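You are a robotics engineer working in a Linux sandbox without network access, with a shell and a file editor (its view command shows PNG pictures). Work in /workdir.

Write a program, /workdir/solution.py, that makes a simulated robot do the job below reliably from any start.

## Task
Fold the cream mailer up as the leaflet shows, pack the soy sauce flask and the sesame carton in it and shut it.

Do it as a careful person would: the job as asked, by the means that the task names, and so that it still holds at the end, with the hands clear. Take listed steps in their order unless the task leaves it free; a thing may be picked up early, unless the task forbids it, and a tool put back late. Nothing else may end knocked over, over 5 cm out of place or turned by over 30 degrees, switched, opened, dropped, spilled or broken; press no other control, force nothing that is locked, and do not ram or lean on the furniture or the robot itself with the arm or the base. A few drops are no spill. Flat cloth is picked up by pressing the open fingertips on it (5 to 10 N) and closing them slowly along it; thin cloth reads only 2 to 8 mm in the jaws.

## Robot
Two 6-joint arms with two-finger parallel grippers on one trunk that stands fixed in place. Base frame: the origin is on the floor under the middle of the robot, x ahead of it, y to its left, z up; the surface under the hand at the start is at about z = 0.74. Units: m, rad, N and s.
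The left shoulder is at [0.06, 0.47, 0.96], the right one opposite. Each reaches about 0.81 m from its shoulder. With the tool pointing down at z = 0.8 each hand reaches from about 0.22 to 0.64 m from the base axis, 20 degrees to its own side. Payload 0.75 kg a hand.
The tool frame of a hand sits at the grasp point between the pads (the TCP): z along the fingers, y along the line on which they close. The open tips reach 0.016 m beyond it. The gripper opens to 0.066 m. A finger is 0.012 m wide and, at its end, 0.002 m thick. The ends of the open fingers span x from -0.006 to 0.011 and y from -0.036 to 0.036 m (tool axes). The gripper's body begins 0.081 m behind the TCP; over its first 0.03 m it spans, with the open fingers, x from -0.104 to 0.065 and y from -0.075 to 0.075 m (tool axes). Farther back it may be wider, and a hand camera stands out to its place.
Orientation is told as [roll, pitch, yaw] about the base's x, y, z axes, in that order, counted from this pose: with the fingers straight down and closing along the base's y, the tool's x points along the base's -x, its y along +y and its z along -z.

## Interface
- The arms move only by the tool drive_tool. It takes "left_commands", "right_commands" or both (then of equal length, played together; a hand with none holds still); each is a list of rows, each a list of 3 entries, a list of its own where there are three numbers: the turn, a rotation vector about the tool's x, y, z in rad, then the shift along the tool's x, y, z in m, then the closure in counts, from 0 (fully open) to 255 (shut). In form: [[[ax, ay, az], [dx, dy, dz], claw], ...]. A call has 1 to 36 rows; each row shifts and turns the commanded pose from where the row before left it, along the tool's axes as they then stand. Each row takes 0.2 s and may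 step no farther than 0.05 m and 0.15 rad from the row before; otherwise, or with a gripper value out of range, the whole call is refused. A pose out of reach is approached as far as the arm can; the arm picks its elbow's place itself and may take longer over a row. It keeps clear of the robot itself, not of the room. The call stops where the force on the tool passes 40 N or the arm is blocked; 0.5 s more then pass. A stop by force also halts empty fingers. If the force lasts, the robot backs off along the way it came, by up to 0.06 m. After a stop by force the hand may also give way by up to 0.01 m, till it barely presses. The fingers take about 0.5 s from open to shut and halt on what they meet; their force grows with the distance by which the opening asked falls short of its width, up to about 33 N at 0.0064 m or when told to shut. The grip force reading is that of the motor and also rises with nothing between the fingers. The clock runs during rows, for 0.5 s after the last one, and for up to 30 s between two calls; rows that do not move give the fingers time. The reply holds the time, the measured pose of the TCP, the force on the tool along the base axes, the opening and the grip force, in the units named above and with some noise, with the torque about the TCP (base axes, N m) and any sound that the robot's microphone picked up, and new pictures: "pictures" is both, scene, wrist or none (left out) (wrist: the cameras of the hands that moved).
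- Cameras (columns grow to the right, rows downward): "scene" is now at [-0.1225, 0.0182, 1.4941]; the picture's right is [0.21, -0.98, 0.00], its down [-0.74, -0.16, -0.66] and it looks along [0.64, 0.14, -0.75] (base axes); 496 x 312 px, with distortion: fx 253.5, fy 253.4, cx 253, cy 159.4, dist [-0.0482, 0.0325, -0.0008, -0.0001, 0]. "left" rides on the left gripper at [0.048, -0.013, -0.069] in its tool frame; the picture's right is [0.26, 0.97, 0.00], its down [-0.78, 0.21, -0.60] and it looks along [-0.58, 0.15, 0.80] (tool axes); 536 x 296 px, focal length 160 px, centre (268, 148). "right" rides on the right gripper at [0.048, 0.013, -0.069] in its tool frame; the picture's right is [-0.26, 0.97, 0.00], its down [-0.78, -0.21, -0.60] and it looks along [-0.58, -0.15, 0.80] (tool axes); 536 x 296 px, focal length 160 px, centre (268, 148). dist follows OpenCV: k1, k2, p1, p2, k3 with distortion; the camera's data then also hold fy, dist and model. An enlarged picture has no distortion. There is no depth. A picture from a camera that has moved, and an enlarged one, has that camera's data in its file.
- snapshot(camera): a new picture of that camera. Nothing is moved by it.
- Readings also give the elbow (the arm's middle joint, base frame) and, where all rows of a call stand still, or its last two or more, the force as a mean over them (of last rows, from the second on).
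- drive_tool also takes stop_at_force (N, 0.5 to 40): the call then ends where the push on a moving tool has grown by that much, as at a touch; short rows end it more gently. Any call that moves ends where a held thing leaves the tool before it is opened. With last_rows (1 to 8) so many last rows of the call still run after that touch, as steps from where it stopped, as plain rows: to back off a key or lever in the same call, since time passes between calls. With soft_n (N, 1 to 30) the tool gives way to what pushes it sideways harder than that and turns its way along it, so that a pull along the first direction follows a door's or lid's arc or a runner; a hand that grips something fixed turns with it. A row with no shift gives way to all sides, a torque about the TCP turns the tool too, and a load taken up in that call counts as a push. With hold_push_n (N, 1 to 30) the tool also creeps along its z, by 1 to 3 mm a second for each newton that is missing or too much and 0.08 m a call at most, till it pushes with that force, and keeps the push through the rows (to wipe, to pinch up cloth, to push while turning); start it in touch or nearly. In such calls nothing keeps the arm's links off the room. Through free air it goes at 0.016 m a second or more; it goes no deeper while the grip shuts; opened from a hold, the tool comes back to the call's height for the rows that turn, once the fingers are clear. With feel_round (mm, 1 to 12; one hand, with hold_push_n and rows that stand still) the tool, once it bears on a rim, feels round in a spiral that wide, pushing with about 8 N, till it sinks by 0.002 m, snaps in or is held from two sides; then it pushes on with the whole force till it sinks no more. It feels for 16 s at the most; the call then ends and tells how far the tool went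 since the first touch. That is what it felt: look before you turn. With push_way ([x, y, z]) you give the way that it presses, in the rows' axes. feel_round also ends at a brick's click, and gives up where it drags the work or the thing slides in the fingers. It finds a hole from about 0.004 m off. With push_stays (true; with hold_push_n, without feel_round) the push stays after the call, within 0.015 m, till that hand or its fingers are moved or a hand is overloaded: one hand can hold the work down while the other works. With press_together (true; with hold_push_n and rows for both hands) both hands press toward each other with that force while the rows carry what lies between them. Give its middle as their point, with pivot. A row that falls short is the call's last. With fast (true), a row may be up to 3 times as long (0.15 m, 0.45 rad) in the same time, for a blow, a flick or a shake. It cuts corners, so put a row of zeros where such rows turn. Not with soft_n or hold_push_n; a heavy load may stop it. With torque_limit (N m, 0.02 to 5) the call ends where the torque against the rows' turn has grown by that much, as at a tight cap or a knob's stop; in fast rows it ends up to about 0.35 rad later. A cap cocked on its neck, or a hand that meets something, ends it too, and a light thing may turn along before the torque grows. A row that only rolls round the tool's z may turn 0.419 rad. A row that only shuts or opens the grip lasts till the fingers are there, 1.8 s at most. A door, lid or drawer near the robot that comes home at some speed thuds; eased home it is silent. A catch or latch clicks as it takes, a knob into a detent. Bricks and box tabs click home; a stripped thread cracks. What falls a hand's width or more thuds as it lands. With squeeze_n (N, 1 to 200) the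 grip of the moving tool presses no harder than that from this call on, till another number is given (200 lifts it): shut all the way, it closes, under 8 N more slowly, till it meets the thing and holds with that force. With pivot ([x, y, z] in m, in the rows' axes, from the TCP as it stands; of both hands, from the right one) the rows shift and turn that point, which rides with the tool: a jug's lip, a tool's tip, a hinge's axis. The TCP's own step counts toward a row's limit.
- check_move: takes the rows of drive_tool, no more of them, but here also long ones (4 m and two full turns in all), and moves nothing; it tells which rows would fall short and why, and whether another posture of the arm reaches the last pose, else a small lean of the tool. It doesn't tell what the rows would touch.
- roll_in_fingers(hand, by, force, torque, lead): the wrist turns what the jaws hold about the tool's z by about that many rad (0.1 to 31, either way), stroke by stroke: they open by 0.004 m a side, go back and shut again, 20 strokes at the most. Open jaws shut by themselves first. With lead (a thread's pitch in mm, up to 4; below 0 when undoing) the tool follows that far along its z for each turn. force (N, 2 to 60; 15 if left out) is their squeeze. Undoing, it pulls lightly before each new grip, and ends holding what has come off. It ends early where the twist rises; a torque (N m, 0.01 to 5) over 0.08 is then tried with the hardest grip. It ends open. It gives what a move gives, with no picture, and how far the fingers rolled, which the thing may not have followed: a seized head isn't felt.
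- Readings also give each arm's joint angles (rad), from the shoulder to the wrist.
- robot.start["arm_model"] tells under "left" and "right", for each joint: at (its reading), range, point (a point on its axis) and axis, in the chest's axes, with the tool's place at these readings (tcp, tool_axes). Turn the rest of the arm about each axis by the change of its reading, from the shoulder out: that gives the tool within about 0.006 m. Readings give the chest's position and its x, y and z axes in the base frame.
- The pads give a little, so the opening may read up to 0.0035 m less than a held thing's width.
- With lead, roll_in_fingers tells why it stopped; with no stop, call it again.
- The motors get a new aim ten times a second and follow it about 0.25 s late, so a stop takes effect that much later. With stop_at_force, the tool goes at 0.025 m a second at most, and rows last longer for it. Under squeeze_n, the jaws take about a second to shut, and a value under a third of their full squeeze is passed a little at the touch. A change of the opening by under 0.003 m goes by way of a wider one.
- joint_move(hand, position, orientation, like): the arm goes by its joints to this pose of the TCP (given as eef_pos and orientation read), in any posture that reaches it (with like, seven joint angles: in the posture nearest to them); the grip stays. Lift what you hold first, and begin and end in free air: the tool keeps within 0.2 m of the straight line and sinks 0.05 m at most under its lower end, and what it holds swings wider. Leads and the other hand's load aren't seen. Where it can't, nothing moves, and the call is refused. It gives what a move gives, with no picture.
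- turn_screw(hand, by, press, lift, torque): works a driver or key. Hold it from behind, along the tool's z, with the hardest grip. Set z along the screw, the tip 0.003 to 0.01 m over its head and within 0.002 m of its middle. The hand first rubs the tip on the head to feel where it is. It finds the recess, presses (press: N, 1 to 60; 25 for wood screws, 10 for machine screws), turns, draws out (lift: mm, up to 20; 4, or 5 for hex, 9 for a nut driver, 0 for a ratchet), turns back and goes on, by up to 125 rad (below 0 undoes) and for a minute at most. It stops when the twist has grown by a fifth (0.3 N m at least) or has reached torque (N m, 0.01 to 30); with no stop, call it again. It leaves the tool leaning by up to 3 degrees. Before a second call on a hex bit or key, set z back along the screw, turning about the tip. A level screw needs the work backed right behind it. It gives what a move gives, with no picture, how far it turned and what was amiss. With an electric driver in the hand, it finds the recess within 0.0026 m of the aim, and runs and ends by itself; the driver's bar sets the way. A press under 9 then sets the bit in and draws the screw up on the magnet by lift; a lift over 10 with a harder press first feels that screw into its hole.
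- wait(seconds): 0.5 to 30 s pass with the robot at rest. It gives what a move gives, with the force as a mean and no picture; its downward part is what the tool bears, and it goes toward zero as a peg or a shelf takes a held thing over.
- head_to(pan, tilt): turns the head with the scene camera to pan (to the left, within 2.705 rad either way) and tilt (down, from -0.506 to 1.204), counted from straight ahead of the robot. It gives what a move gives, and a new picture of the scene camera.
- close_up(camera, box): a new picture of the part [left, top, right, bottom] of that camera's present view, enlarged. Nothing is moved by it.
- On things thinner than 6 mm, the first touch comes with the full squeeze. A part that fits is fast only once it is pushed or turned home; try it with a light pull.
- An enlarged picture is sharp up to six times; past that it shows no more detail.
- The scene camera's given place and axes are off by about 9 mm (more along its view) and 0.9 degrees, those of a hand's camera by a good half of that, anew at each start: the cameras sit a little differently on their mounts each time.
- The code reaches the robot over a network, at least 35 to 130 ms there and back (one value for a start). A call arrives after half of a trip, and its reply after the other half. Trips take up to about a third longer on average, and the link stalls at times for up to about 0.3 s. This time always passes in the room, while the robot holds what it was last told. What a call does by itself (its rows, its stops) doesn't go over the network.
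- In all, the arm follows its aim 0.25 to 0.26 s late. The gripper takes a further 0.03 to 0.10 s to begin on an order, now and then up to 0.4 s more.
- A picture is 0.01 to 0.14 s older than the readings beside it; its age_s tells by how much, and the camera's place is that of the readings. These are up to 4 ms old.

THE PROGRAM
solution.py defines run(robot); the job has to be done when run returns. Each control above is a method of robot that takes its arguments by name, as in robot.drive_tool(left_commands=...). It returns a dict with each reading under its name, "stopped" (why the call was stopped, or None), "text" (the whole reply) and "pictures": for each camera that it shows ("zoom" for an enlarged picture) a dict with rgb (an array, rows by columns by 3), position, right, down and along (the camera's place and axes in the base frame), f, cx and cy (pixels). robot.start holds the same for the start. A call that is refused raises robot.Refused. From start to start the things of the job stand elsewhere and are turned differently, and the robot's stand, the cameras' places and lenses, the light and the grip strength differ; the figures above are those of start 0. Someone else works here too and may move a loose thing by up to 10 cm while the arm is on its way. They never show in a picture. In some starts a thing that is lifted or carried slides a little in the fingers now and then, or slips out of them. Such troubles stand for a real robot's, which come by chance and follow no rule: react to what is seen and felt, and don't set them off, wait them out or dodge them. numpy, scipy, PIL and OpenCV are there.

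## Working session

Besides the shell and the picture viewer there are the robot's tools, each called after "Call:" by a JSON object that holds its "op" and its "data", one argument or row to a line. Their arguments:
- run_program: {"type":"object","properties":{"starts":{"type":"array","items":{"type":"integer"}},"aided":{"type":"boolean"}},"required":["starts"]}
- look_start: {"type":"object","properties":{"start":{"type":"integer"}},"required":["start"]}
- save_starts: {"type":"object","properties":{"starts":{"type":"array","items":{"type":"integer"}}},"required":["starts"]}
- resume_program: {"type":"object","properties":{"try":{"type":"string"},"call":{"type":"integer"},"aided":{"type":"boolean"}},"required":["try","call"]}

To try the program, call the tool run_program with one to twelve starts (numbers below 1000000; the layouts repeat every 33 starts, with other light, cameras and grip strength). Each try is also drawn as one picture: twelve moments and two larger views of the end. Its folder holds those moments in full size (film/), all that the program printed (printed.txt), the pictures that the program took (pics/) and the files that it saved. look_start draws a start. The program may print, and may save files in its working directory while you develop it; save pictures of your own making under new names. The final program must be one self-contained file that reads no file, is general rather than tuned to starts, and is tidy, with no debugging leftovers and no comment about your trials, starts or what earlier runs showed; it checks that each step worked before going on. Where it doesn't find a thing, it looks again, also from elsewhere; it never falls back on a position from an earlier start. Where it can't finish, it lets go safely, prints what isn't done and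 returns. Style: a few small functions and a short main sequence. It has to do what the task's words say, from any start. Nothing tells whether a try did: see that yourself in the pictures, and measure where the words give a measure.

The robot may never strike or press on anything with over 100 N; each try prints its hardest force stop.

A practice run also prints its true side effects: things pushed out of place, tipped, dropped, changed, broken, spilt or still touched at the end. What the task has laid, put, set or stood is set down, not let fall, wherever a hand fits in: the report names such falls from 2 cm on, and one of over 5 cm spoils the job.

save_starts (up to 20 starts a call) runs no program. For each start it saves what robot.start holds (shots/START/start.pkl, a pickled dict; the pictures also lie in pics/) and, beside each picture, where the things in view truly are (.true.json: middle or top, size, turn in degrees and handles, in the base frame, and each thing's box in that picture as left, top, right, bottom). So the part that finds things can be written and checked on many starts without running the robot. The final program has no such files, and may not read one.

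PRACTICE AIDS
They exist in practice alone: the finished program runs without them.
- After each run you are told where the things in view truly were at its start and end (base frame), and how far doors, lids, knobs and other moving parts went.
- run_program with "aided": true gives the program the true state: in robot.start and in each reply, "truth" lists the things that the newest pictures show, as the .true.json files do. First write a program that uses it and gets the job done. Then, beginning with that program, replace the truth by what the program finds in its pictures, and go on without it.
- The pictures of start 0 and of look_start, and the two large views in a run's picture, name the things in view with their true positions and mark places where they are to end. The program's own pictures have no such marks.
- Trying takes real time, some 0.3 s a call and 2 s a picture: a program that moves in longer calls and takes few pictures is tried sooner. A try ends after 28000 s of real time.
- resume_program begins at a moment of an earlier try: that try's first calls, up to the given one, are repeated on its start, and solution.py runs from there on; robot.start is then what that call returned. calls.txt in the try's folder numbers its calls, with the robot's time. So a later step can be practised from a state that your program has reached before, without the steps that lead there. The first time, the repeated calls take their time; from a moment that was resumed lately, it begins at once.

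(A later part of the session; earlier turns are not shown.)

```bash
cd /workdir; cat dev/head.py dev/model.py dev/main.py dev/dbg.py; cat build.sh p.sh
```

```text
import itertools
import re

import cv2
import numpy as np
from scipy.optimize import least_squares
from scipy.spatial.transform import Rotation

TABLE = 0.74
AHEAD, LEFT, UP = np.eye(3)
DOWN = np.diag([-1.0, 1.0, -1.0])
SIDES = {'left': 1, 'right': -1}
ENDS = {'back': 1, 'front': -1}


class Failed(Exception):
    """A step did not work."""


def require(condition, trouble):
    if not condition:
        raise Failed(trouble)


# ---------------------------------------------------------------- geometry

def unit(v):
    v = np.asarray(v, float)
    return v / np.linalg.norm(v)


def turn(rotvec):
    return cv2.Rodrigues(np.asarray(rotvec, float))[0]


def rotvec(R):
    return Rotation.from_matrix(R).as_rotvec()


def rx(a):
    c, s = np.cos(a), np.sin(a)
    return np.array([[1, 0, 0], [0, c, -s], [0, s, c]])


def ry(a):
    c, s = np.cos(a), np.sin(a)
    return np.array([[c, 0, s], [0, 1, 0], [-s, 0, c]])


def rz(a):
    c, s = np.cos(a), np.sin(a)
    return np.array([[c, -s, 0], [s, c, 0], [0, 0, 1]])


def frame(R=np.eye(3), p=(0, 0, 0)):
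    T = np.eye(4)
    T[:3, :3], T[:3, 3] = R, p
    return T


def apply(T, points):
    return np.asarray(points, float) @ T[:3, :3].T + T[:3, 3]


def planar(x, y, heading):
    return frame(rz(heading), (x, y, TABLE))


def heading_of(T):
    return np.arctan2(T[1, 0], T[0, 0])


def levelled(T):
    """The pose set down on the table."""
    return planar(*T[:2, 3], heading_of(T))


def tool(p, along, camera_side):
    """Fingertip pose at p: the fingers point `along`, the hand's camera lies toward `camera_side`."""
    z = unit(along)
    x = unit(camera_side - z * np.dot(camera_side, z))
    return frame(np.column_stack([x, np.cross(z, x), z]), p)


def shifted(T, by):
    return frame(T[:3, :3], T[:3, 3] + by)


def backed(T, distance):
    return shifted(T, -distance * T[:3, 2])


def between(A, B, t):
    R = A[:3, :3] @ turn(t * rotvec(A[:3, :3].T @ B[:3, :3]))
    return frame(R, A[:3, 3] + t * (B[:3, 3] - A[:3, 3]))


def gap(A, B):
    return np.linalg.norm(A[:3, 3] - B[:3, 3]), np.linalg.norm(rotvec(A[:3, :3].T @ B[:3, :3]))


def lean(degrees, toward):
    """A direction that leans this far from straight down, toward the given bearing (degrees)."""
    a, b = np.radians(degrees), np.radians(toward)
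    return np.array([np.sin(a) * np.cos(b), np.sin(a) * np.sin(b), -np.cos(a)])


# ---------------------------------------------------------------- the mailer
# Its frame: origin on the table under the floor's middle, x toward the lid, y to the left, z up.

def mirrored(outline):
    return [(x, -y) for x, y in reversed(outline)]


def whole(half):
    return half + mirrored(half)


def make_panels():
    """name: (parent, a point on the crease, the crease's axis, outline in the flat blank)"""
    ear = [(0.0622, 0.095), (0.0622, 0.145), (0.0664, 0.1494), (0.1074, 0.1494), (0.1216, 0.1246), (0.1234, 0.095)]
    panels = {
        'floor': (None, (0, 0), (1, 0), whole([(-0.059, 0.0982), (0.059, 0.0982)])),
        'front': ('floor', (-0.059, 0), (0, 1),
                  whole([(-0.1146, 0.002), (-0.118, 0.008), (-0.1254, 0.011), (-0.1254, 0.095), (-0.059, 0.095)])),
        'back': ('floor', (0.059, 0), (0, -1), whole([(0.059, 0.095), (0.1259, 0.095)])),
        'lid': ('back', (0.1259, 0), (0, -1), whole([(0.1259, 0.087), (0.2406, 0.087)])),
        'flap': ('lid', (0.2406, 0), (0, -1), whole([(0.2406, 0.0822), (0.2806, 0.0822), (0.2886, 0.0802), (0.295, 0.076),
                                                     (0.2994, 0.0698), (0.3016, 0.0602)])),
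    }
    for side, s in SIDES.items():
        for name, parent, y, outline in (
            ('front ear', 'front', 0.095, [(-x, y) for x, y in reversed(ear)]),
            ('back ear', 'back', 0.095, ear),
            ('outer', 'floor', 0.0982, [(-0.0595, 0.0982), (-0.0603, 0.1653), (0.0603, 0.1653), (0.0595, 0.0982)]),
            ('top', side + ' outer', 0.1653, [(-0.0559, 0.1653), (-0.0558, 0.1722), (0.0558, 0.1722), (0.0559, 0.1653)]),
            ('inner', side + ' top', 0.1722, [(-0.0558, 0.1722), (-0.0532, 0.2362), (0.0532, 0.2362), (0.0558, 0.1722)]),
            ('wing', 'lid', 0.087, [(0.1292, 0.087), (0.1306, 0.0966), (0.134, 0.105), (0.141, 0.1154), (0.151, 0.1256),
                                    (0.1674, 0.138), (0.1776, 0.1446), (0.214, 0.1446), (0.2346, 0.087)]),
        ):
            panels[f'{side} {name}'] = parent, (0, s * y), (s, 0), outline if s > 0 else mirrored(outline)
    return panels


def within(outline, point):
    return cv2.pointPolygonTest(np.float32(outline) * 1000, tuple(1000.0 * np.asarray(point)), False) >= 0


def rectangle(x0, y0, x1, y1):
    return [(x0, y1), (x1, y1), (x1, y0), (x0, y0)]


def around(loop, step=0.006):
    """Points along a clockwise outline, each with its outward normal."""
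    loop = np.array(loop)
    for a, b in zip(loop, np.roll(loop, -1, 0)):
        length = np.linalg.norm(b - a)
        count = int(length / step + 0.3)
        for t in (np.arange(count) + 0.5) / max(count, 1):
            yield a + t * (b - a), np.array([a[1] - b[1], b[0] - a[0]]) / length


def is_card(point):
    return any(within(panel[3], point) for panel in PANELS.values()) and not any(within(slot, point) for slot in SLOTS)


CARD, EAR_ROOT, EAR_TIP = 0.003, 0.095, 0.1494
PANELS = make_panels()
SLOTS = [rectangle(x - 0.0125, y - 0.0026, x + 0.0125, y + 0.0026) for x in (-0.031, 0.031) for y in (-0.0916, 0.0916)]
EDGES = ([(name, *edge) for name, panel in PANELS.items() for edge in around(panel[3])] +
         [('floor', point, -normal) for slot in SLOTS for point, normal in around(slot)])
RIM = [(name, point, normal) for name, point, normal in EDGES if not is_card(point + 0.004 * normal)]


def folded(angles):
    """For each panel, the transform from the flat blank to where it is with the creases at these angles (degrees)."""
    frames = {None: np.eye(4)}
    for name, (parent, point, axis, _) in PANELS.items():
        R, p = turn(np.radians(angles.get(name, 0)) * np.array([*axis, 0])), np.array([*point, CARD / 2])
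        frames[name] = frames[parent] @ frame(R, p - R @ p)
    return frames


# ---------------------------------------------------------------- the job

def attempt(rig, box, step, *details, tries=3):
    """Do a step. Where it fails, let go and begin it again from a fresh look."""
    for remaining in reversed(range(tries)):
        try:
            return step(rig, box, *details)
        except (Failed, rig.robot.Refused) as trouble:
            print(f'{step.__name__}: {trouble}')
            let_go(rig)
            if not remaining:
                raise


def run(robot):
    rig = Rig(robot)
    to_do = ['folding the mailer', 'packing the flask', 'packing the carton', 'shutting the mailer']
    try:
        for arm in rig.arms:
            park(rig, arm)
        box = Mailer(rig, find_blank(rig))
        for arm in rig.arms:
            attempt(rig, box, calibrate, arm)
        first, second, last = attempt(rig, box, plan_places)
        attempt(rig, box, raise_wall, 'back', first)
        attempt(rig, box, raise_wall, 'front', second)
        attempt(rig, box, fold_left_ears)
        attempt(rig, box, raise_left_side)
        attempt(rig, box, roll_left_side)
        attempt(rig, box, roll_right_side, last)
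        to_do.pop(0)
        attempt(rig, box, pack, FLASK, CARD, 0.011, tries=5)
        to_do.pop(0)
        attempt(rig, box, pack, CARTON, CARD + FLASK.height, 0.007, tries=5)
        to_do.pop(0)
        attempt(rig, box, fold_wings_and_flap)
        attempt(rig, box, shut_lid)
    except (Failed, robot.Refused) as trouble:
        print(f'Not done: {", ".join(to_do)} ({trouble}).')


import pickle, sys, time, traceback
np.set_printoptions(precision=4, suppress=True, linewidth=200)
LOG, DATA, G = [], [], {}
say = print
SHOW = {'take_ear', 'roll', 'put', 'shut_lid', 'raise_left_side', 'take_wall', 'fold_right_ears', 'fold_wing'}
def log(*a):
    with open('log.txt', 'a') as f: say(*a, file=f)
def print(*a):
    log('##', *a); say(len(LOG), *[str(x)[:110] for x in a])
def short(n):
    return ''.join(w[0] for w in n.split()) if ' ' in n else n[:2] if n in ('lid', 'flap') else n[0]
def panel_name(n):
    return n[13:].replace('wall top', 'top').replace(' wall', '').replace('lid wing', 'wing').replace('tuck flap', 'flap')
PIV = {'cream mailer': (0, 0), 'cream mailer front wall': (-0.059, 0), 'cream mailer back wall': (0.059, 0), 'cream mailer left outer wall': (0, 0.0982), 'cream mailer right outer wall': (0, -0.0982)}
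def true_pose(truth):
    th = {t['name']: t for t in truth}
    if 'cream mailer' not in th: return None
    a = np.array([PIV[n] for n in PIV if n in th]); b = np.array([th[n].get('pivot', th[n]['centre'])[:2] for n in PIV if n in th])
    a0, b0 = a - a.mean(0), b - b.mean(0)
    h = np.arctan2((a0[:, 0] * b0[:, 1] - a0[:, 1] * b0[:, 0]).sum(), (a0 * b0).sum())
    if len(a) < 3: h = np.radians(th['cream mailer']['yaw'] + 90)
    return planar(*(b.mean(0) - rz(h)[:2, :2] @ a.mean(0)), h)
def where(depth=2):
    f = sys._getframe(depth)
    while f.f_code.co_name in ('touch', 'insist', 'try_move', '<listcomp>', '<genexpr>', 'check_ear'): f = f.f_back
    return f.f_code.co_name, f.f_lineno
def keep(label, cam, more='', **k):
    rig, box = G['rig'], G.get('box'); truth = G.get('truth') or []; s = ''
    if box:
        T = true_pose(truth); inv = np.linalg.inv(box.pose)
        if T is not None:
            if 'W' not in G: G['W'] = box.pose @ np.linalg.inv(T)
            d = inv @ G['W'] @ T
            s = ' d=%.0f,%.0f,%.1f t%.0f' % (*d[:2, 3] * 1000, np.degrees(heading_of(d)), next(t['tilt'] for t in truth if t['name'] == 'cream mailer'))
        old = G.setdefault('now', {})
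        for t in truth:
            if 'now' in t and abs(t['now'] - old.get(t['name'], 0)) > 3.5: s += ' %s=%.0f' % (short(panel_name(t['name'])), t['now']); old[t['name']] = t['now']
        s += ' | ' + ' '.join('%s%d,%d,%d w%.1f' % (a.name[0].upper(), *(1000 * (inv @ a.pose)[:3, 3]).round(), 1000 * a.width) for a in rig.arms if np.abs((inv @ a.pose)[1, 3]) < 0.26)
    log(len(LOG), label, '%.0fs' % G.get('t', 0), s, more, G.pop('heard', ''))
    LOG.append(dict(label=label, cam=dict(cam.__dict__), M=box and box.pose, angles=box and dict(box.angles), truth=truth, W=G.get('W'), hands=[(a.pose, a.width, a.side) for a in rig.arms], **k))
class Spy:
    def __init__(self, robot): self.robot, self.start, self.Refused = robot, robot.start, robot.Refused
    def __getattr__(self, name):
        def call(**k):
            r = getattr(self.robot, name)(**k)
            if r.get('pictures'): G['truth'] = r.get('truth')
            G['t'] = r.get('t', G.get('t', 0))
            if r.get('stopped'): log('  STOP', re.sub(r'stopped in |hand|stops so far.*', '', r['stopped'])[:70])
            G['heard'] = G.get('heard', '') + ' '.join(re.findall('heard:.*', r['text']))
            return r
        return call
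def wrap(cls, name):
    def deco(f):
        old = getattr(cls, name); setattr(cls, name, lambda self, *a, **k: f(old, self, *a, **k))
    return deco
@wrap(Rig, '__init__')
def _(old, self, robot): old(self, Spy(robot)); G.clear(); G['rig'] = self
@wrap(Mailer, '__init__')
def _(old, self, *a): old(self, *a); G['box'] = self
@wrap(Mailer, 'locate')
def _(old, self, cam, *a):
    r = old(self, cam, *a); G['cam'], G['share'] = cam, r[2]
    if r[2] < 0.55 or a[0] > 0.1: keep('relocate', cam, 'fit %.2f' % r[2], found=r)
    return r
@wrap(Mailer, 'look')
def _(old, self, *a, **k):
    r = old(self, *a, **k)
    true = {panel_name(t['name']): t['now'] for t in G.get('truth') or [] if 'now' in t}
    keep('LOOK %s:%d' % where(3), G['cam'], 'fit %.2f ' % G['share'] + ' '.join('%s?%.0f' % (short(n), v) for n, v in self.angles.items() if n in a or abs(true.get(n, v) - v) > 4)); return r
@wrap(Item, 'match')
def _(old, self, cam, *a):
    score, T = r = old(self, cam, *a); t = next((t for t in G.get('truth') or [] if t['name'] == self.name), None); s = ''
    if t:
        d = np.linalg.inv(G['W'] @ frame(rz(np.radians(t['yaw'] + 90)), t['centre'])) @ T
        s = 'err %.0f,%.0f,%.0f z%.3f t%.0f' % (*1000 * d[:2, 3], np.degrees(heading_of(d)), t['foot_top_z'][0], t['tilt'])
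    keep('%s %s' % (self.name[-6:], where(3)[0]), cam, '%.2f %s' % (score, s), item=T); return r
@wrap(Rig, 'move')
def _(old, self, *a, **k):
    name, line = where(3)
    try: old(self, *a, **k)
    except Failed:
        keep('FAILED %s:%d' % (name, line), G['box'].picture(0)); raise
    if name in SHOW and sys._getframe(2).f_code.co_name not in ('insist', 'touch'): keep('%s:%d' % (name, line), G['box'].picture(0))
@wrap(Rig, 'note')
def _(old, self, reply):
    old(self, reply)
    for a in self.arms: DATA.append((a.name, a.command.copy(), a.q.copy(), np.array(reply[a.name + '_ft_force']), reply[a.name + '_torque'], a.press, a.lead.copy()))
    return reply
_choose = choose_place
def choose_place(wish, needs, clearance):
    M = _choose(wish, needs, clearance)
    log('  place', M[:2, 3].round(3), np.degrees(heading_of(M)).round(), 'ease %.2f clear %.3f' % (least_ease(needs, M), clearance(M))); return M
_let_go = let_go
def let_go(rig):
    if 'box' in G: keep('before let_go', G['box'].picture(0))
    _let_go(rig)
_run = run
def run(robot):
    try: _run(robot)
    except Exception as e:
        log(traceback.format_exc()); say('CRASH', repr(e)[:100], [f.name for f in traceback.extract_tb(e.__traceback__)][2:])
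    pickle.dump(LOG, open('log.pkl', 'wb')); pickle.dump(DATA, open('data.pkl', 'wb'))
#!/bin/bash
# ./build.sh [dbg.py]
cd /workdir/dev; cat head.py model.py vision.py track.py goods.py arm.py calib.py fold.py pack.py plan.py main.py "$@" > ../solution.py
#!/bin/bash
r=${1:-$(ls -td runs/* | head -1)}
cut -c1-${W:-200} $r/log.txt | sed -E -e 's/  +/ /g' -e 's/\[ /[/g' -e 's/heard: //' | sed -n "${2:-1},${3:-\$}p"
```

```bash
cd /workdir; cat dev/vision.py dev/track.py dev/goods.py dev/calib.py
```

```text
# ---------------------------------------------------------------- cameras

class Camera:
    """A picture with the pose and lens that it was taken with."""

    def __init__(self, picture, pose=None):
        self.rgb = picture['rgb']
        self.size = np.array(self.rgb.shape[1::-1])
        self.focal = np.array([picture['f'], picture.get('fy', picture['f'])])
        self.centre = np.array([picture['cx'], picture['cy']])
        self.dist = picture.get('dist')
        axes = np.column_stack([picture['right'], picture['down'], picture['along']])
        self.pose = frame(Rotation.from_matrix(axes).as_matrix(), picture['position']) if pose is None else pose

    def project(self, points, pose=None):
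        pose = self.pose if pose is None else pose
        d = (np.asarray(points, float) - pose[:3, 3]) @ pose[:3, :3]
        xy = d[..., :2] / np.maximum(d[..., 2:], 0.01)
        if self.dist is not None:
            r2 = np.minimum((xy ** 2).sum(-1, keepdims=True), 3)
            xy = xy * (1 + self.dist[0] * r2 + self.dist[1] * r2 ** 2)
        return xy * self.focal + self.centre

    def sees(self, pixels, margin=3):
        return np.all((pixels > margin) & (pixels < self.size - 1 - margin), -1)

    def sample(self, pixels):
        return cv2.remap(self.rgb.astype(np.float32), np.float32(pixels), None, cv2.INTER_LINEAR)


def edge_normals(camera, pose, points, tangents, outward):
    """The pixels of points on edges, and the edges' outward normals in the picture."""
    pixels = camera.project(points, pose)
    along = camera.project(points + 0.001 * tangents, pose) - pixels
    normals = along[:, ::-1] * (-1, 1) / np.maximum(np.linalg.norm(along, axis=1, keepdims=True), 1e-9)
    return pixels, normals * np.sign(((camera.project(points + 0.001 * outward, pose) - pixels) * normals).sum(1, keepdims=True))


def find_edges(camera, pose, points, tangents, outward, reach):
    """Where the card's bright edge lies near each model point: pixels, their normals, and which were found."""
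    pixels, normals = edge_normals(camera, pose, points, tangents, outward)
    steps = np.arange(-reach - 3, reach + 3.01, 0.5)
    colours = camera.sample(pixels[:, None] + steps[None, :, None] * normals[:, None])
    drop = cv2.GaussianBlur(colours[:, :-2, 2] - colours[:, 2:, 2], (5, 1), 1.0)
    k, i = drop[:, 5:-5].argmax(1) + 5, np.arange(len(points))
    before, peak, after = drop[i, k - 1], drop[i, k], drop[i, k + 1]
    offset = steps[k + 1] + 0.5 * np.clip(0.5 * (before - after) / np.minimum(before - 2 * peak + after, -1e-6), -1, 1)
    found = pixels + offset[:, None] * normals
    beyond = colours[i, np.minimum(k + 7, len(steps) - 1)].max(1)
    return found, normals, (peak > 10) & (beyond > 45) & camera.sees(found)


def flat_rim(T):
    """The flat blank's edge points, their tangents and outward normals, for the mailer pose T."""
    points = apply(T, [(*p, CARD) for _, p, _ in RIM])
    outward = np.array([(*n, 0) for _, _, n in RIM]) @ T[:3, :3].T
    return points, np.cross(UP, outward), outward


def fit_rim(cameras, model, x, spread, reaches):
    """Adjust the parameters x so that the model's edges lie on those in the pictures.

    model(x) gives, for each picture, the camera's pose and the edge points, tangents and normals.
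    Returns x and, for each picture, how many points fit."""
    origin = np.array(x, float)
    for reach in reaches:
        found = [find_edges(c, *m, reach) for c, m in zip(cameras, model(x))]

        def misses(x):
            return [((c.project(m[1][ok], m[0]) - pixels[ok]) * normals[ok]).sum(1)
                    for c, m, (pixels, normals, ok) in zip(cameras, model(x), found)]

        def costs(x):
            miss = np.concatenate(misses(x)) / (reach / 5)
            return np.r_[np.sign(miss) * np.sqrt(np.log1p(miss ** 2)), (x - origin) / spread]

        x = least_squares(costs, x, x_scale=spread, max_nfev=8).x
    return x, [int((np.abs(m) < 0.8).sum()) for m in misses(x)]


def nudged(pose, x):
    return frame(turn(x[3:6]) @ pose[:3, :3], pose[:3, 3] + x[:3])


def locate_camera(camera, mailer):
    """The pose of a hand camera that sees the flat blank, and how many edge points fit it."""
    rim, best = flat_rim(mailer), (0, camera.pose)
    for guess in np.r_[np.zeros((1, 3)), 0.06 * np.eye(3), -0.06 * np.eye(3)]:
        x, (count,) = fit_rim([camera], lambda x: [(nudged(camera.pose, x), *rim)], np.r_[0, 0, 0, guess],
                              np.array([0.01] * 3 + [0.04] * 3), (20, 12, 8, 5, 3, 2))
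        if count > best[0]:
            best = count, nudged(camera.pose, x)
    return best


# ---------------------------------------------------------------- following the mailer as it is folded

def make_layout():
    """The flat blank as a map, a cell a millimetre: the number of the panel there, or 0."""
    layout = np.zeros((800, 800), np.uint8)
    for number, outline in [*enumerate((panel[3] for panel in PANELS.values()), 1), *((0, slot) for slot in SLOTS)]:
        cv2.fillPoly(layout, [np.int32(np.round(16 * (1000 * np.array(outline)[:, ::-1] + 400)))], number, shift=4)
    return layout


LAYOUT = make_layout()


def first_hits(eye, points, frames):
    """Along the ray from the eye through each point: where card is first met (1 at the point), and how well that face is lit."""
    depth, light = np.full(len(points), np.inf), np.full(len(points), -1.0)
    for number, name in enumerate(PANELS, 1):
        origin, ends = (apply(np.linalg.inv(frames[name]), p) for p in (eye, points))
        t = (CARD * (origin[2] > 0) - origin[2]) / (ends[:, 2] - origin[2])
        cells = np.clip(np.round(1000 * (origin + t[:, None] * (ends - origin)) + 400), 0, 799).astype(int)
        nearer = (LAYOUT[cells[:, 0], cells[:, 1]] == number) & (t > 0) & (t < depth)
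        depth[nearer], light[nearer] = t[nearer], np.sign(origin[2]) * frames[name][2, 2]
    return depth, light


class Outline:
    """The edges that a camera sees on the mailer in about this state, each with its brighter side inward."""

    def __init__(self, camera, M, angles):
        frames, eye = folded(angles), apply(np.linalg.inv(M), camera.pose[:3, 3])
        self.panels, flat, normals = (np.array(column) for column in zip(*EDGES))
        facing = {name: apply(np.linalg.inv(T), eye) for name, T in frames.items()}
        sight = np.array([facing[name] for name in self.panels])
        self.points, self.normals = np.c_[flat, CARD * (sight[:, 2] > 0)], np.c_[normals, np.zeros(len(flat))]
        points, _, outward = self.at(np.eye(4), angles)
        (depth, inside), (beyond, outside) = (first_hits(eye, points + d * outward, frames) for d in (-0.002, 0.003))
        slant = ((sight - self.points) * self.normals).sum(1)
        darker = outside > inside
        keep = ((np.abs(depth - 1) < 0.002) & (np.abs(inside - outside) > 0.45) & (np.abs(sight[:, 2]) > 0.2 * np.abs(slant)) &
                (beyond > np.where(darker, 1.02, 0.995)) & ((inside > 0.4) | (points[:, 2] > 0.01)))
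        self.points[darker & (slant > 0), 2] = CARD - self.points[darker & (slant > 0), 2]
        self.points += 0.001 * self.normals * np.char.endswith(self.panels, 'top')[:, None]
        self.normals[darker] *= -1
        self.panels, self.points, self.normals = self.panels[keep], self.points[keep], self.normals[keep]

    def at(self, M, angles):
        """The points, their tangents and outward normals."""
        frames = folded(angles)
        T = M @ np.array([frames[name] for name in self.panels])
        points, tangents, outward = (np.einsum('nij,nj->ni', T[:, :3, :3], v) for v in (self.points, np.cross(UP, self.normals), self.normals))
        return points + T[:, :3, 3], tangents, outward


class Contrast:
    """The edges in a picture, blurred for a search in steps of this size near this point. Its darkest `floor` percent count as plain."""

    def __init__(self, camera, point, step, floor=0):
        self.camera, self.step = camera, step
        span = step * camera.focal[0] / np.linalg.norm(point - camera.pose[:3, 3])
        blue = camera.rgb[..., 2].astype(np.float32)
        blue = np.log(np.maximum(blue, np.percentile(blue, floor)) + 15)
        slopes = np.dstack(np.gradient(cv2.GaussianBlur(blue, (0, 0), 0.6 * span))[::-1])
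        self.slopes = slopes / (np.linalg.norm(slopes, axis=2, keepdims=True) + 0.07 / span)

    def match(self, edges, shifts=np.zeros((1, 3))):
        """How well each edge point is borne out (-1 to 1), for each of the shifts."""
        pixels = np.float32(self.camera.project(edges[0] + shifts[:, None]))
        return -(cv2.remap(self.slopes, pixels, None, cv2.INTER_LINEAR) * edge_normals(self.camera, self.camera.pose, *edges)[1]).sum(2)

    def search(self, edges_at, pose, reach, sweep, radius):
        """The best match on a grid around the pose, for a thing of this radius, and the pose there."""
        grid = np.arange(-round(reach / self.step), round(reach / self.step) + 1) * self.step
        shifts = np.array([(x, y, 0) for x in grid for y in grid])
        found = []
        for angle in np.linspace(-sweep, sweep, 2 * int(radius * sweep / self.step) + 1):
            T = pose @ frame(rz(angle))
            scores = self.match(edges_at(T), shifts).mean(1)
            found.append((scores.max(), shifted(T, shifts[scores.argmax()])))
        return max(found, key=lambda match: match[0])


def fit_mailer(camera, M, angles, loose, held):
    """Adjust the pose and the loose creases to the picture. Returns them and the share of edge points that fit."""
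    def state(x):
        return nudged(M, x), {**angles, **dict(zip(loose, x[6:]))}

    x, height = np.r_[np.zeros(6), [angles[name] for name in loose]], M[2, 3]
    give = 1 if held else 0.01
    spread = np.r_[0.002, 0.002, 0.001 * give, 0.01 * give, 0.01 * give, 0.02, [2.0] * len(loose)]
    for reaches in ((8, 5), (4, 3, 2)):
        outline = Outline(camera, *state(x))
        x, (count,) = fit_rim([camera], lambda x: [(camera.pose, *outline.at(*state(x)))], x, spread, reaches)
    M, angles = state(x)
    pixels = camera.project(outline.at(M, angles)[0])
    clear = camera.sees(pixels) & (camera.sample(pixels[:, None])[:, 0, 0] > 50)
    return frame(rz(heading_of(M)), (*M[:2, 3], height)), angles, count / max(clear.sum(), 60)


def scan_crease(contrast, M, angles, name):
    """The angle of one crease that best explains the picture."""
    def score(angle):
        state = {**angles, name: angle}
        return (contrast.match(Outline(contrast.camera, M, state).at(M, state)) - 0.2).sum() + 3 * (angle == angles[name])

    step = 2.5 if name in ('back', 'lid') else 5
    return max([angles[name], *np.arange(-10, 116, step)], key=score)


class Mailer:
    """What is known of the mailer: its pose, and the angles of the creases that have been bent."""

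    def __init__(self, rig, pose):
        self.rig, self.pose, self.angles, self.locked = rig, pose, {}, set()

    def __getitem__(self, crease):
        return self.angles.get(crease, 0)

    def expect(self, angles=(), pose=None, lock=False):
        """Take note of what a step should have brought about. Locked creases are no longer measured."""
        self.angles.update(angles)
        self.locked.update(angles if lock else ())
        self.pose = self.pose if pose is None else pose

    def picture(self, margin):
        corners = [(x, y, z) for x in (-0.1 - margin, 0.1 + margin) for y in (-0.2 - margin, 0.2 + margin) for z in (0, 0.2)]
        return self.rig.zoom(apply(self.pose, corners), 0)

    def locate(self, camera, reach, sweep, step, doubtful, held):
        angles = {**dict.fromkeys(doubtful, 0), **self.angles}
        contrast, outline = Contrast(camera, self.pose[:3, 3], step, 35), Outline(camera, self.pose, angles)
        _, pose = contrast.search(lambda T: outline.at(T, angles), self.pose, reach, sweep, 0.12)
        for name in doubtful:
            angles[name] = scan_crease(contrast, pose, angles, name)
        return fit_mailer(camera, pose, angles, [name for name in angles if name not in self.locked], held)

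    def look(self, *doubtful, held=False):
        """Find the mailer anew, first near its last place and then farther off. The doubtful creases may stand at any angle."""
        for _ in range(3):
            pose, angles, share = self.locate(self.picture(0), 0.021, 0.13, 0.003, doubtful, held)
            if share > 0.55:
                self.pose, self.angles = pose, angles
                return pose
            self.pose, self.angles, _ = self.locate(self.picture(0.1), 0.13, 0.6, 0.006, doubtful, held)
        raise Failed('the mailer was lost from sight')

# ---------------------------------------------------------------- finding the goods

BOARD = 0.008
AREA, AREA_SIZE, CELL = np.array([0.17, -0.52]), (0.53, 0.62), 0.003


def colour_map(camera, height):
    """The right half of the table from above: its brightness and its log green/red and blue/green, each against the wood's."""
    view, seen = top_view(camera, AREA, AREA_SIZE, CELL, TABLE + height)
    logs = np.log(view + 4)
    colours = np.dstack([logs[..., 0], np.diff(logs)])
    wooden = seen & (colours[..., 1] < -0.09) & (colours[..., 2] < -0.2)
    return (colours - np.median(colours[wooden], 0)).transpose(2, 0, 1)


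def find_board(rig):
    """The corners of the yellow board."""
    bright, green, blue = colour_map(rig.view(), BOARD)
    yellow = cv2.morphologyEx(np.uint8((bright > -0.5) & (green > 0.025) & (blue < -0.08)), cv2.MORPH_OPEN, np.ones((3, 3)))
    count, labels, stats, _ = cv2.connectedComponentsWithStats(cv2.dilate(yellow, np.ones((15, 15))))
    require(count > 1, 'the board was not found')
    cells = np.argwhere(yellow & (labels == 1 + stats[1:, cv2.CC_STAT_AREA].argmax()))
    return AREA + CELL * cv2.boxPoints(cv2.minAreaRect(np.float32(cells)))


class Item:
    """A flat thing with a white label and a patch of strong colour. Its frame: origin under its middle, x along it."""

    def __init__(self, name, outline, label, height, coloured, off_middle):
        self.name, self.height, self.coloured, self.off_middle = name, height, coloured, off_middle
        self.outline, self.label = ([np.c_[v, np.zeros(len(v))] for v in zip(*around(loop, 0.005))] for loop in (outline, label))

    def edges(self, camera, T):
        """Its edge points as the camera sees them, with their tangents and their normals toward the darker side."""
        points, normals = self.outline
        far = ((apply(np.linalg.inv(T), camera.pose[:3, 3]) - points) * normals).sum(1) < 0
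        points = np.r_[points + np.outer(np.where(far, self.height - 0.002, 0.002), UP), self.label[0] + self.height * UP]
        normals = np.r_[-normals, self.label[1]] @ T[:3, :3].T
        return apply(T, points), np.cross(UP, normals), normals

    def match(self, camera, pose, reach, sweep):
        """How well it matches the picture (0 to 1) at its best pose near the given one, and that pose."""
        for step in (0.003, 0.001):
            score, pose = Contrast(camera, pose[:3, 3], step).search(lambda T: self.edges(camera, T), pose, reach, sweep, 0.05)
            reach, sweep = 0.004, 0.1
        return score, pose

    def spots(self, camera):
        """The three places where its colour shows most."""
        patches = cv2.GaussianBlur(np.float32(self.coloured(*colour_map(camera, BOARD + self.height))), (0, 0), 0.008 / CELL)
        for _ in range(3):
            row, column = np.unravel_index(patches.argmax(), patches.shape)
            cv2.circle(patches, (int(column), int(row)), int(0.06 / CELL), 0, -1)
            yield shifted(planar(*(AREA + CELL * np.array([row, column])), 0), BOARD * UP)

    def find(self, rig):
        """Its pose on the board or on the table. Where the scene camera does not show it, the right hand's camera looks from above."""
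        board = find_board(rig)
        for place in (None, (0.36, -0.28), (0.45, -0.15), (0.33, -0.1)):
            if place:
                rig.jump(rig.right, tool((*place, 0.95), lean(27, 60), UP))
            wide = rig.hand_view(rig.right) if place else rig.view()
            for spot in self.spots(wide):
                camera = wide if place else rig.zoom(apply(spot, [(-0.09, 0, 0), (0.09, 0, 0)]))
                score, pose = self.match(camera, spot, self.off_middle, np.pi)
                if not within(board, pose[:2, 3]):
                    score, pose = self.match(camera, levelled(pose), 0.015, 0.1)
                if score > 0.33:
                    return pose
        raise Failed(f'the {self.name} was not found')


FLASK = Item('soy sauce flask', whole([(-0.0595, 0.024), (0.03, 0.024), (0.03, 0.008), (0.0595, 0.01)]),
             rectangle(-0.048, -0.0185, 0.016, 0.0185), 0.022,
             lambda bright, green, blue: (bright > -0.7) & (green < -0.3) & (blue > -0.2), 0.063)
CARTON = Item('sesame carton', rectangle(-0.0425, -0.026, 0.0425, 0.026),
              [(-0.0095 + 0.018 * np.cos(a), -0.018 * np.sin(a)) for a in np.arange(20) * np.pi / 10], 0.02,
              lambda bright, green, blue: (bright > -0.3) & (green < -0.04) & (blue < -0.17), 0.045)

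# ---------------------------------------------------------------- finding the blank, calibrating

def top_view(camera, corner, size, pixel, height):
    """The picture laid out on a level plane: rows run along x, columns along y, from `corner`."""
    x, y = np.meshgrid(*(c + np.arange(0, s, pixel) for c, s in zip(corner, size)), indexing='ij')
    pixels = camera.project(np.dstack([x, y, np.full_like(x, height)]))
    return camera.sample(pixels), camera.sees(pixels, 0)


def search_blank(camera, pixel=0.004, radius=0.34):
    """The flat blank's best rough pose in a wide picture."""
    corner = np.array([-0.2, -0.8])
    view, seen = top_view(camera, corner, (1.3, 1.7), pixel, TABLE + CARD)
    bright = np.log(np.maximum(view[..., 2], 0.45 * np.percentile(view[seen][:, 2], 97)))
    best = -np.inf, None
    for heading in np.radians(np.arange(-90, 91, 2)):
        points, _, outward = flat_rim(planar(radius, radius, heading))
        kernel = np.zeros((int(2 * radius / pixel),) * 2, np.float32)
        for sign in (1, -1):
            np.add.at(kernel, tuple(np.round((points - sign * 0.006 * outward)[:, :2] / pixel).astype(int).T), sign)
        score = cv2.matchTemplate(np.float32(bright), kernel, cv2.TM_CCORR)
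        if score.max() > best[0]:
            best = score.max(), planar(*(corner + radius + pixel * np.array(np.unravel_index(score.argmax(), score.shape))), heading)
    return best[1]


def find_blank(rig):
    """Aim the head at the blank and find its pose. It then serves to correct the scene camera's tilt and height."""
    for glance in (None, (0.4, 0.1), (0.4, 0.4), (0.4, -0.2)):
        if glance:
            rig.turn_head(np.array([*glance, TABLE]))
        rig.turn_head(search_blank(rig.view())[:3, 3] - 0.1 * LEFT)
        wide = rig.scene
        M = search_blank(wide)
        x, _ = fit_rim([wide], lambda x: [(wide.pose, *flat_rim(planar(*x)))], np.r_[M[:2, 3], heading_of(M)],
                       np.array([0.01, 0.01, 0.03]), (5, 3, 2))
        M, rim = planar(*x), flat_rim(planar(*x))
        x, (count,) = fit_rim([rig.zoom(rim[0])], lambda x: [(nudged(wide.pose, x), *rim)], np.zeros(6),
                              np.array([0.01] * 3 + [0.02] * 3), (8, 5, 3, 2))
        if count > 0.5 * len(RIM):
            wide.pose = nudged(wide.pose, x)
            return M
    raise Failed('the flat mailer was not found')


def viewpoints(arm, M):
    """Varied poses from which the hand's camera sees the blank."""
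    centre = M[:3, 3]
    toward = unit((centre - arm.shoulder) * (1, 1, 0))
    across = np.cross(UP, toward)
    for pitch, sway, roll, height in ((0.1, 0, 0, 0.10), (0.2, 0.5, -1.2, 0.07), (0.0, -0.5, 1.2, 0.07), (0.5, 0.45, 1.5, 0.07),
                                      (0.5, -0.45, -1.5, 0.07), (-0.2, 0, 0.7, 0.13), (0.35, 0, -0.5, 0.06)):
        along = unit(np.tan(pitch) * toward + np.tan(sway) * across - UP)
        poses = [tool(centre + height * UP + out * toward, along, rz(roll) @ -toward) for out in np.arange(0.04, -0.4, -0.01)]
        yield from [T for T in poses if arm.postures(shifted(T, 0.03 * toward))][:1]


def calibrate(rig, box, arm):
    """Find the arm's joint zeros and its camera's seat from pictures of the flat blank."""
    M, views = box.look(), []
    for T in list(viewpoints(arm, M)):
        rig.jump(arm, T)
        camera = rig.hand_view(arm)
        count, pose = locate_camera(camera, M)
        if count > 60:
            views.append((arm.q, pose))
    park(rig, arm)
    require(len(views) >= 4, f'the {arm.name} hand does not see the mailer')
    require(gap(M, box.look())[0] < 0.002, 'the mailer was moved')
    spread = np.r_[np.radians([1.5, 1, 1, 4, 2, 4]), [0.01] * 3, [0.004] * 3, [0.01] * 3]

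    def costs(errors):
        misses = [np.linalg.inv(pose) @ arm.camera_at(q, errors) for q, pose in views]
        return np.concatenate([np.r_[m[:3, 3] / 0.0006, rotvec(m[:3, :3]) / 0.003] for m in misses] + [errors / spread])

    fit = least_squares(costs, np.zeros(15), x_scale=spread, loss='soft_l1')
    require(np.median(np.abs(fit.fun)) < 1.5, f'the {arm.name} hand\'s pictures do not agree')
    arm.errors = fit.x
    arm.aim = arm.pose
```

```bash
cd /workdir; cat dev/fold.py
```

```text
# ---------------------------------------------------------------- the front and back walls

def straddle(x, edge, opening, tilt):
    """The upright hand with its outer fingertip at a left ear's edge; a tilt above 0 turns both about the ear's crease."""
    dip, rise = np.radians(min(tilt, 0)), np.radians(max(tilt, 0))
    inner = (x, edge - opening - EAR_ROOT, max(CARD, -opening * np.sin(dip)))
    return frame(rx(rise), (0, EAR_ROOT, 0)) @ frame(rx(dip), inner) @ tool((0, opening / 2, 0), -UP, -AHEAD)


def raise_ear(rig, box, end, dip):
    """Press on a flat left ear with one finger, squeeze its edge with the other and tilt it up."""
    arm, x = rig.left, ENDS[end] * 0.09
    rig.move({arm: [at(shifted(box.pose @ straddle(x, EAR_TIP + 0.003, OPEN, dip), 0.07 * UP), OPEN)]})
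    M = box.look()
    start = M @ straddle(x, EAR_TIP + 0.003, OPEN, dip)
    off = rig.touch(arm, start, [shifted(start, 0.07 * UP)])
    M = shifted(M, off - 0.5 * M[:3, 1] * (off @ M[:3, 1]))
    rig.move({arm: [at(press=11), at(press=19)]})
    dip -= np.clip(np.degrees(np.arcsin(arm.pose[2, 1])) - dip, -1, 1)
    bite = [(0, 0.0625), (0, 0.059), (0, 0.056), (0, 0.056), (0.9, 0.052), (1.8, 0.048), (1.8, 0.048)]
    rig.move({arm: [at(M @ straddle(x, EAR_TIP, opening, dip + more), opening) for more, opening in bite]})
    rig.move({arm: [M @ straddle(x, EAR_TIP, 0.048, tilt) for tilt in np.linspace(3, 54, 9)] + [at(press=14)] + [at()] * 6})
    rig.move({arm: [at(opening=OPEN, press=0), backed(arm.aim, 0.02), shifted(M @ straddle(x, EAR_TIP + 0.02, OPEN, 18), 0.07 * UP)]})
    box.expect({f'left {end} ear': 25})
    box.look()


def ear_grip(end, wall, slant=40):
    """The left hand's pose on the left ear of the front or back wall, with the wall raised by this angle."""
    name, sign, slant = f'left {end} ear', ENDS[end], np.radians(slant)
    ear = np.interp(wall, (0, 30, 90, 150, 170), (47, 38, 3, -17, -35))
    grip = tool((sign * 0.096, 0.128, CARD / 2), (-sign * np.sin(slant), -np.cos(slant), 0), sign * AHEAD if slant else -AHEAD)
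    return folded({end: wall, name: ear})[name] @ grip


def take_ear(rig, M, grip):
    """Come in level, one finger under the raised ear, and pinch it. Tells whether it is in the jaws."""
    outside = M @ shifted(grip, 0.045 * LEFT)
    rig.move({rig.left: [at(shifted(outside, 0.05 * UP), 0.05), shifted(outside, 0.01 * UP), outside, M @ grip]})
    rig.move({rig.left: PINCH})
    if rig.left.width > PINCHED:
        return True
    leave_ear(rig, M)
    return False


def leave_ear(rig, M):
    outside = shifted(rig.left.aim, 0.045 * M[:3, 1])
    rig.move({rig.left: [at(opening=0.045), outside, shifted(outside, 0.04 * UP)]})


def present_ear(rig, box, end):
    """Where the raised ear cannot be taken for folding, turn the mailer by it. Tells whether it can be taken now."""
    M, needs, grip = box.pose, take_needs(rig.left, end), ear_grip(end, 0, slant=0)
    if least_ease(needs, M) > 0.05:
        return True
    goal = choose_place((*M[:2, 3] - (0.005, 0), heading_of(M)), needs, lambda N: rig.room.clearance(N, 0.1, 0.24))
    if not take_ear(rig, M, grip):
        return False
    rig.move({rig.left: [between(M, goal, t) @ grip for t in np.linspace(0.2, 1, 5)]})
    leave_ear(rig, goal)
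    box.expect(pose=goal)
    box.look()
    return True


def raise_wall(rig, box, end, goal):
    """Fold the front or back wall up by its left ear, far enough for it to stay, and take the mailer to the goal meanwhile."""
    arm = rig.left
    rig.move({arm: [at(shifted(box.pose @ straddle(ENDS[end] * 0.06, 0.245, OPEN, 0), 0.1 * UP), OPEN)]})
    box.look(end)
    for dip in (-2.4, -3.1, -1.7, -2.4, -3.8, -1.0):
        if box[end] < 10:
            raise_ear(rig, box, end, dip)
        if present_ear(rig, box, end) and take_ear(rig, box.pose, ear_grip(end, box[end] * (box[end] > 10))):
            break
    else:
        raise Failed(f'the {end} wall could not be taken by its ear')
    walls = [wall for wall in np.r_[10:60:10, 60:90:3, np.linspace(90, 165, 13)] if wall > box[end] + 5]
    rig.move({arm: [between(box.pose, goal, np.clip(wall / 30 - 2, 0, 1)) @ ear_grip(end, wall) for wall in walls]})
    box.expect({'back': 80, end: 86, f'left {end} ear': 3, f'right {end} ear': -10}, goal)
    rig.wait(12)
    rig.move({arm: [goal @ ear_grip(end, wall) for wall in np.linspace(157, 92, 8)]})
    leave_ear(rig, goal)
    box.look(end)
    require(box[end] > 81, f'the {end} wall does not stand')


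# ---------------------------------------------------------------- the ears

PANEL_HOLD = tool((0, -0.19, CARD), lean(22, 90), -LEFT)


def hold_panel(rig, box):
    """The right hand presses the flat right side panel on the table."""
    T = box.pose @ PANEL_HOLD
    rig.touch(rig.right, T, [at(shifted(T, 0.1 * UP), OPEN)])
    rig.move({rig.right: [at(press=20)]})
    return box.look()


def leave_panel(rig):
    rig.move({rig.right: [at(press=0), shifted(rig.right.aim, 0.05 * UP), shifted(rig.right.aim, 0.12 * UP)]})


def ear_push(side, end, wall, angle):
    """The pose of the shut fingertips behind an ear that stands at this angle."""
    s, name = SIDES[side], f'{side} {end} ear'
    radius = np.interp(angle, (-28, 90), (0.046, 0.038))
    bearing = np.interp(angle, (0, 155), (93, 76) if end == 'back' else (80, 97))
    point = apply(folded({end: wall, name: angle})[name], (ENDS[end] * 0.083, s * (EAR_ROOT + radius), -0.004))
    return tool(point, lean(57, -s * bearing), -AHEAD)


def fold_ear(rig, arm, M, end, wall):
    """Push an ear in far past the right angle, and hold it there till its crease has set."""
    def push(angle, out=0.0, up=0.0):
        return M @ shifted(ear_push(arm.name, end, wall, angle), (0, arm.side * out, up))

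    rig.move({arm: [at(push(-28, 0.04, 0.07), SHUT), push(-28, 0.03, 0.01), push(-28)] + [push(angle) for angle in range(-10, 156, 15)]})
    rig.wait(7)
    rig.move({arm: [push(angle) for angle in (140, 120, 95, 70)] + [push(70, 0.05, 0.07)]})


def check_ear(box, side, end, held=False):
    ear = f'{side} {end} ear'
    box.expect({ear: 90})
    box.look(ear, held=held)
    require(box[ear] > 78, f'the {ear} is not folded in')


def fold_left_ears(rig, box):
    box.look()
    hold_panel(rig, box)
    for end, wall in (('back', 76), ('front', 78)):
        fold_ear(rig, rig.left, box.pose, end, wall)
        box.expect({end: 74})
        check_ear(box, 'left', end)
    leave_panel(rig)


# ---------------------------------------------------------------- the side walls

TILT, SLANT, LIFT = 10, 14, 0.11


def lid_grip(side, wall, lid):
    s = SIDES[side]
    return folded({'back': wall, 'lid': lid})['lid'] @ tool((0.19, s * 0.064, CARD / 2), (-0.17, -s, 0), s * AHEAD)


def take_lid(rig, arm, M, wall):
    grip = M @ lid_grip(arm.name, wall, 0)
    rig.move({arm: [at(shifted(backed(grip, 0.1), 0.03 * UP), OPEN), backed(grip, 0.09), grip, *PINCH]})
    require(arm.width > PINCHED, 'the lid is not in the jaws')


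def leave_lid(arm):
    return [at(press=0), at(opening=0.04), at(), backed(arm.aim, 0.11)]


def tilted(M, degrees):
    """The mailer tipped about the floor's right edge."""
    pivot, R = np.array([0, -0.0982, 0]), rx(np.radians(degrees))
    return M @ frame(R, pivot - R @ pivot)


def panel_grip(outer, top, inner):
    """The left hand's pose on the left side panel's end."""
    slant = np.radians(SLANT)
    grip = tool((-0.018, 0.208, CARD / 2), (np.sin(slant), -np.cos(slant), 0), -AHEAD)
    return folded({'left outer': outer, 'left top': top, 'left inner': inner})['left inner'] @ grip


def raise_left_side(rig, box):
    """The right hand tips the mailer by its lid, so that the left one can take the side panel and bend it up."""
    L, R = rig.arms
    M, wall = box.look('left outer'), box['back']
    take_lid(rig, R, M, wall)
    rig.move({R: [at(press=6)] + [M @ lid_grip('right', wall + t * (90 - wall), -12 * t) for t in (0.33, 0.67, 1)]})
    box.expect({'back': 80})
    M = box.look(held=True)
    hold, outer = np.linalg.inv(M) @ R.aim, box['left outer'] * (box['left outer'] > 8)
    rig.move({R: [at(press=0)] + [tilted(M, angle) @ hold for angle in (3, 6, TILT, TILT, TILT)]})
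    grip = tilted(M, TILT) @ panel_grip(outer, 0, 20)
    outside = shifted(grip, 0.06 * M[:3, 1] - 0.005 * UP)
    rig.move({L: [at(shifted(outside, 0.07 * UP), OPEN), outside, shifted(grip, -0.005 * UP), at(grip, SHUT), at(), at()]})
    require(L.width > PINCHED, 'the left side panel is not in the jaws')
    steps = [(t, tilted(M, TILT * min(1, 1.6 * (1 - t)))) for t in np.linspace(0.1, 1, 10)]
    rig.move({R: [T @ hold for _, T in steps] + [at(press=7)],
              L: [T @ panel_grip(outer + (90 - outer) * t, 8 * t, 20 - 8 * t) for t, T in steps]})
    rig.move({R: [M @ lid_grip('right', wall, -12) for wall in (97, 104)] + [at()] * 6})
    rig.move({R: [at(M @ lid_grip('right', 92, -4), press=0)]})
    rig.move({R: leave_lid(R)})
    rig.move({L: [M @ panel_grip(outer, 3, 7) for outer in (78, 68, 58, 48)] + [at(opening=0.04)]})
    rig.move({L: [backed(L.aim, 0.05)]})
    box.expect({'back': 86, 'front': 80, 'left outer': 47}, shifted(M, -0.012 * M[:3, 0]))
    box.look('left outer')
    require(box['left outer'] > 35 and box['back'] > 81, 'the left side does not stay up')


def nudge_front(rig, box):
    """Push the front wall upright."""
    def tips(x, z):
        return box.pose @ tool((x, 0.05, z), lean(20, -90), -AHEAD)

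    rig.move({rig.left: [at(tips(-0.105, 0.13), SHUT), tips(-0.105, 0.05), tips(-0.085, 0.048), tips(-0.066, 0.048), at(), at()]})
    rig.move({rig.left: [tips(-0.08, 0.05), tips(-0.09, 0.06), tips(-0.09, 0.13)]})
    box.expect({'front': 87})
    box.look()
    require(box['front'] > 82, 'the front wall leans out')


def roll_grip(M, side, outer, fold):
    """The hand at a side panel whose outer wall is raised, and inner wall folded, by these angles.

    At first the shut fingers bear the panel from below; in the end the jaws sit astride its top."""
    s, depth = SIDES[side], 0.035
    panels = folded({side + ' outer': outer, side + ' top': fold / 2, side + ' inner': fold / 2})
    slope = np.radians(max(outer + fold, 55))
    a = apply(panels[side + ' outer'], (-0.026, s * (0.1653 - depth), 0))
    b = apply(panels[side + ' inner'], (-0.026, s * 0.2362, 0)) - (0.064 - depth) * np.array([0, s * np.cos(slope), np.sin(slope)])
    tilt, opening = np.radians(np.interp(outer, (45, 80), (57, 65))), np.interp(outer, (40, 78), (SHUT, OPEN))
    if fold > 45:
        tilt, opening = min(np.arctan2(b[2] - a[2], s * (a[1] - b[1])), tilt), min(np.linalg.norm(b - a), OPEN)
    return at(M @ frame(rx(-s * tilt), b) @ tool((0, s * opening / 2, 0), lean(SLANT, 0), -AHEAD), opening)


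def wall_grip(M, side, opening, height, tilt=0):
    """The jaws astride a side wall, with the outer fingertip on it at this height."""
    s = SIDES[side]
    hand = tool((0, -s * opening / 2, 0), lean(SLANT, 0), -AHEAD)
    return at(M @ frame(rx(-s * np.radians(tilt)), (-0.016, s * 0.1, height)) @ hand, opening)


def get_under(rig, arm, M, outer):
    under, out = roll_grip(M, arm.name, outer, 0.3 * outer)[0], arm.side * M[:3, 1]
    rig.move({arm: [at(shifted(under, 0.065 * out + 0.07 * UP), SHUT), shifted(under, 0.065 * out), under]})


def roll(rig, box, arm, M):
    """Stand the outer wall up, roll the inner wall over the ears, and work it down till both tabs have clicked."""
    def astride(*grip):
        return wall_grip(M, side, *grip)

    side, clicks = arm.name, rig.clicks
    rig.move({arm: [roll_grip(M, side, *angles) for angles in [(45, 14), (55, 18), (66, 22), (78, 27), (88, 35)] +
                    [(91, fold) for fold in (50, 62, 74, 86, 95)] + [(89, fold) for fold in range(105, 146, 10)]]})
    rig.move({arm: [astride(*grip) for grip in ((0.042, 0.036, 8), (0.04, 0.02), (0.03, 0.02), (0.03, 0.02), (0.023, 0.021),
                                                (0.019, 0.023), (0.016, 0.026), (0.0125, 0.028))]})
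    for opening in (0.009, 0.008, 0.009, 0.007, 0.009, 0.006):
        rig.move({arm: [at(opening=opening), at(), at()]})
        if arm.width > 0.0115:
            rig.move({arm: [astride(opening, 0.036), at()]})
        rig.move({arm: [astride(opening, 0.022), astride(opening, 0.016), at(press=7), at(press=13), at()]})
        rig.move({arm: [at(opening=0.0125, press=0), at()]})
        if rig.clicks >= clicks + 2:
            return box.expect({side + ' outer': 90, side + ' top': 83, side + ' inner': 97, side + ' back ear': 90,
                               side + ' front ear': 90, 'front': 85, 'back': 85.5}, M, lock=True)
        rig.move({arm: [astride(0.0125, 0.03)]})
    box.expect({side + ' outer': 55, side + ' top': 45, side + ' inner': 55})
    raise Failed(f'the {side} tabs did not click home')


def roll_left_side(rig, box):
    L, R = rig.arms
    box.look('left outer')
    hold_panel(rig, box)
    nudge_front(rig, box)
    get_under(rig, L, box.pose, 30)
    roll(rig, box, L, box.pose)
    rig.move({L: withdraw(L, 0.03)[:3]})
    leave_panel(rig)


def take_wall(rig, box):
    """The left hand grips the finished left wall. Returns its pose on the mailer."""
    arm = rig.left
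    grip = wall_grip(box.pose, 'left', 0.0125, 0.026)[0]
    rig.move({arm: [at(backed(grip, 0.075), 0.034), grip, at(opening=0.0125), *PINCH]})
    require(0.006 < arm.width < 0.013, 'the left wall is not in the jaws')
    arm.aim = arm.pose
    return np.linalg.inv(box.look(held=True)) @ arm.aim


def fold_right_ears(rig, box, hold, goal):
    """Lift the mailer to where the right hand reaches its ears, fold them, and set it down with its side panel on that hand."""
    def borne():
        require(L.width > 0.006, 'the mailer slipped')
        return L.pose @ np.linalg.inv(hold)

    L, R = rig.arms
    L.rest = goal @ hold
    rig.move({L: [shifted(box.pose, LIFT * UP) @ hold, shifted(goal, LIFT * UP) @ hold]})
    for end in ENDS:
        if box[f'right {end} ear'] < 78:
            fold_ear(rig, R, borne(), end, 85)
            box.expect(pose=borne())
            check_ear(box, 'right', end, held=True)
    get_under(rig, R, borne(), -5)
    steps = [(t, shifted(goal, (1 - t) * LIFT * UP)) for t in np.linspace(1 / 6, 1, 6)]
    rig.move({L: [T @ hold for _, T in steps] + [at(press=10)], R: [roll_grip(T, 'right', 42 * t, 13 * t) for t, T in steps]})
    L.rest = None
    box.expect(pose=levelled(borne()))


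def roll_right_side(rig, box, goal):
    L, R = rig.arms
    box.expect(pose=levelled(box.pose))
    box.look('right outer')
    hold = take_wall(rig, box)
    if box['right outer'] < 35:
        fold_right_ears(rig, box, hold, goal)
    else:
        rig.move({L: [at(press=10)]})
        get_under(rig, R, box.pose, 30)
    roll(rig, box, R, box.pose)
    rig.move({arm: withdraw(arm, 0.03) for arm in rig.arms})
    box.expect({'lid': 0})
    box.look()
```

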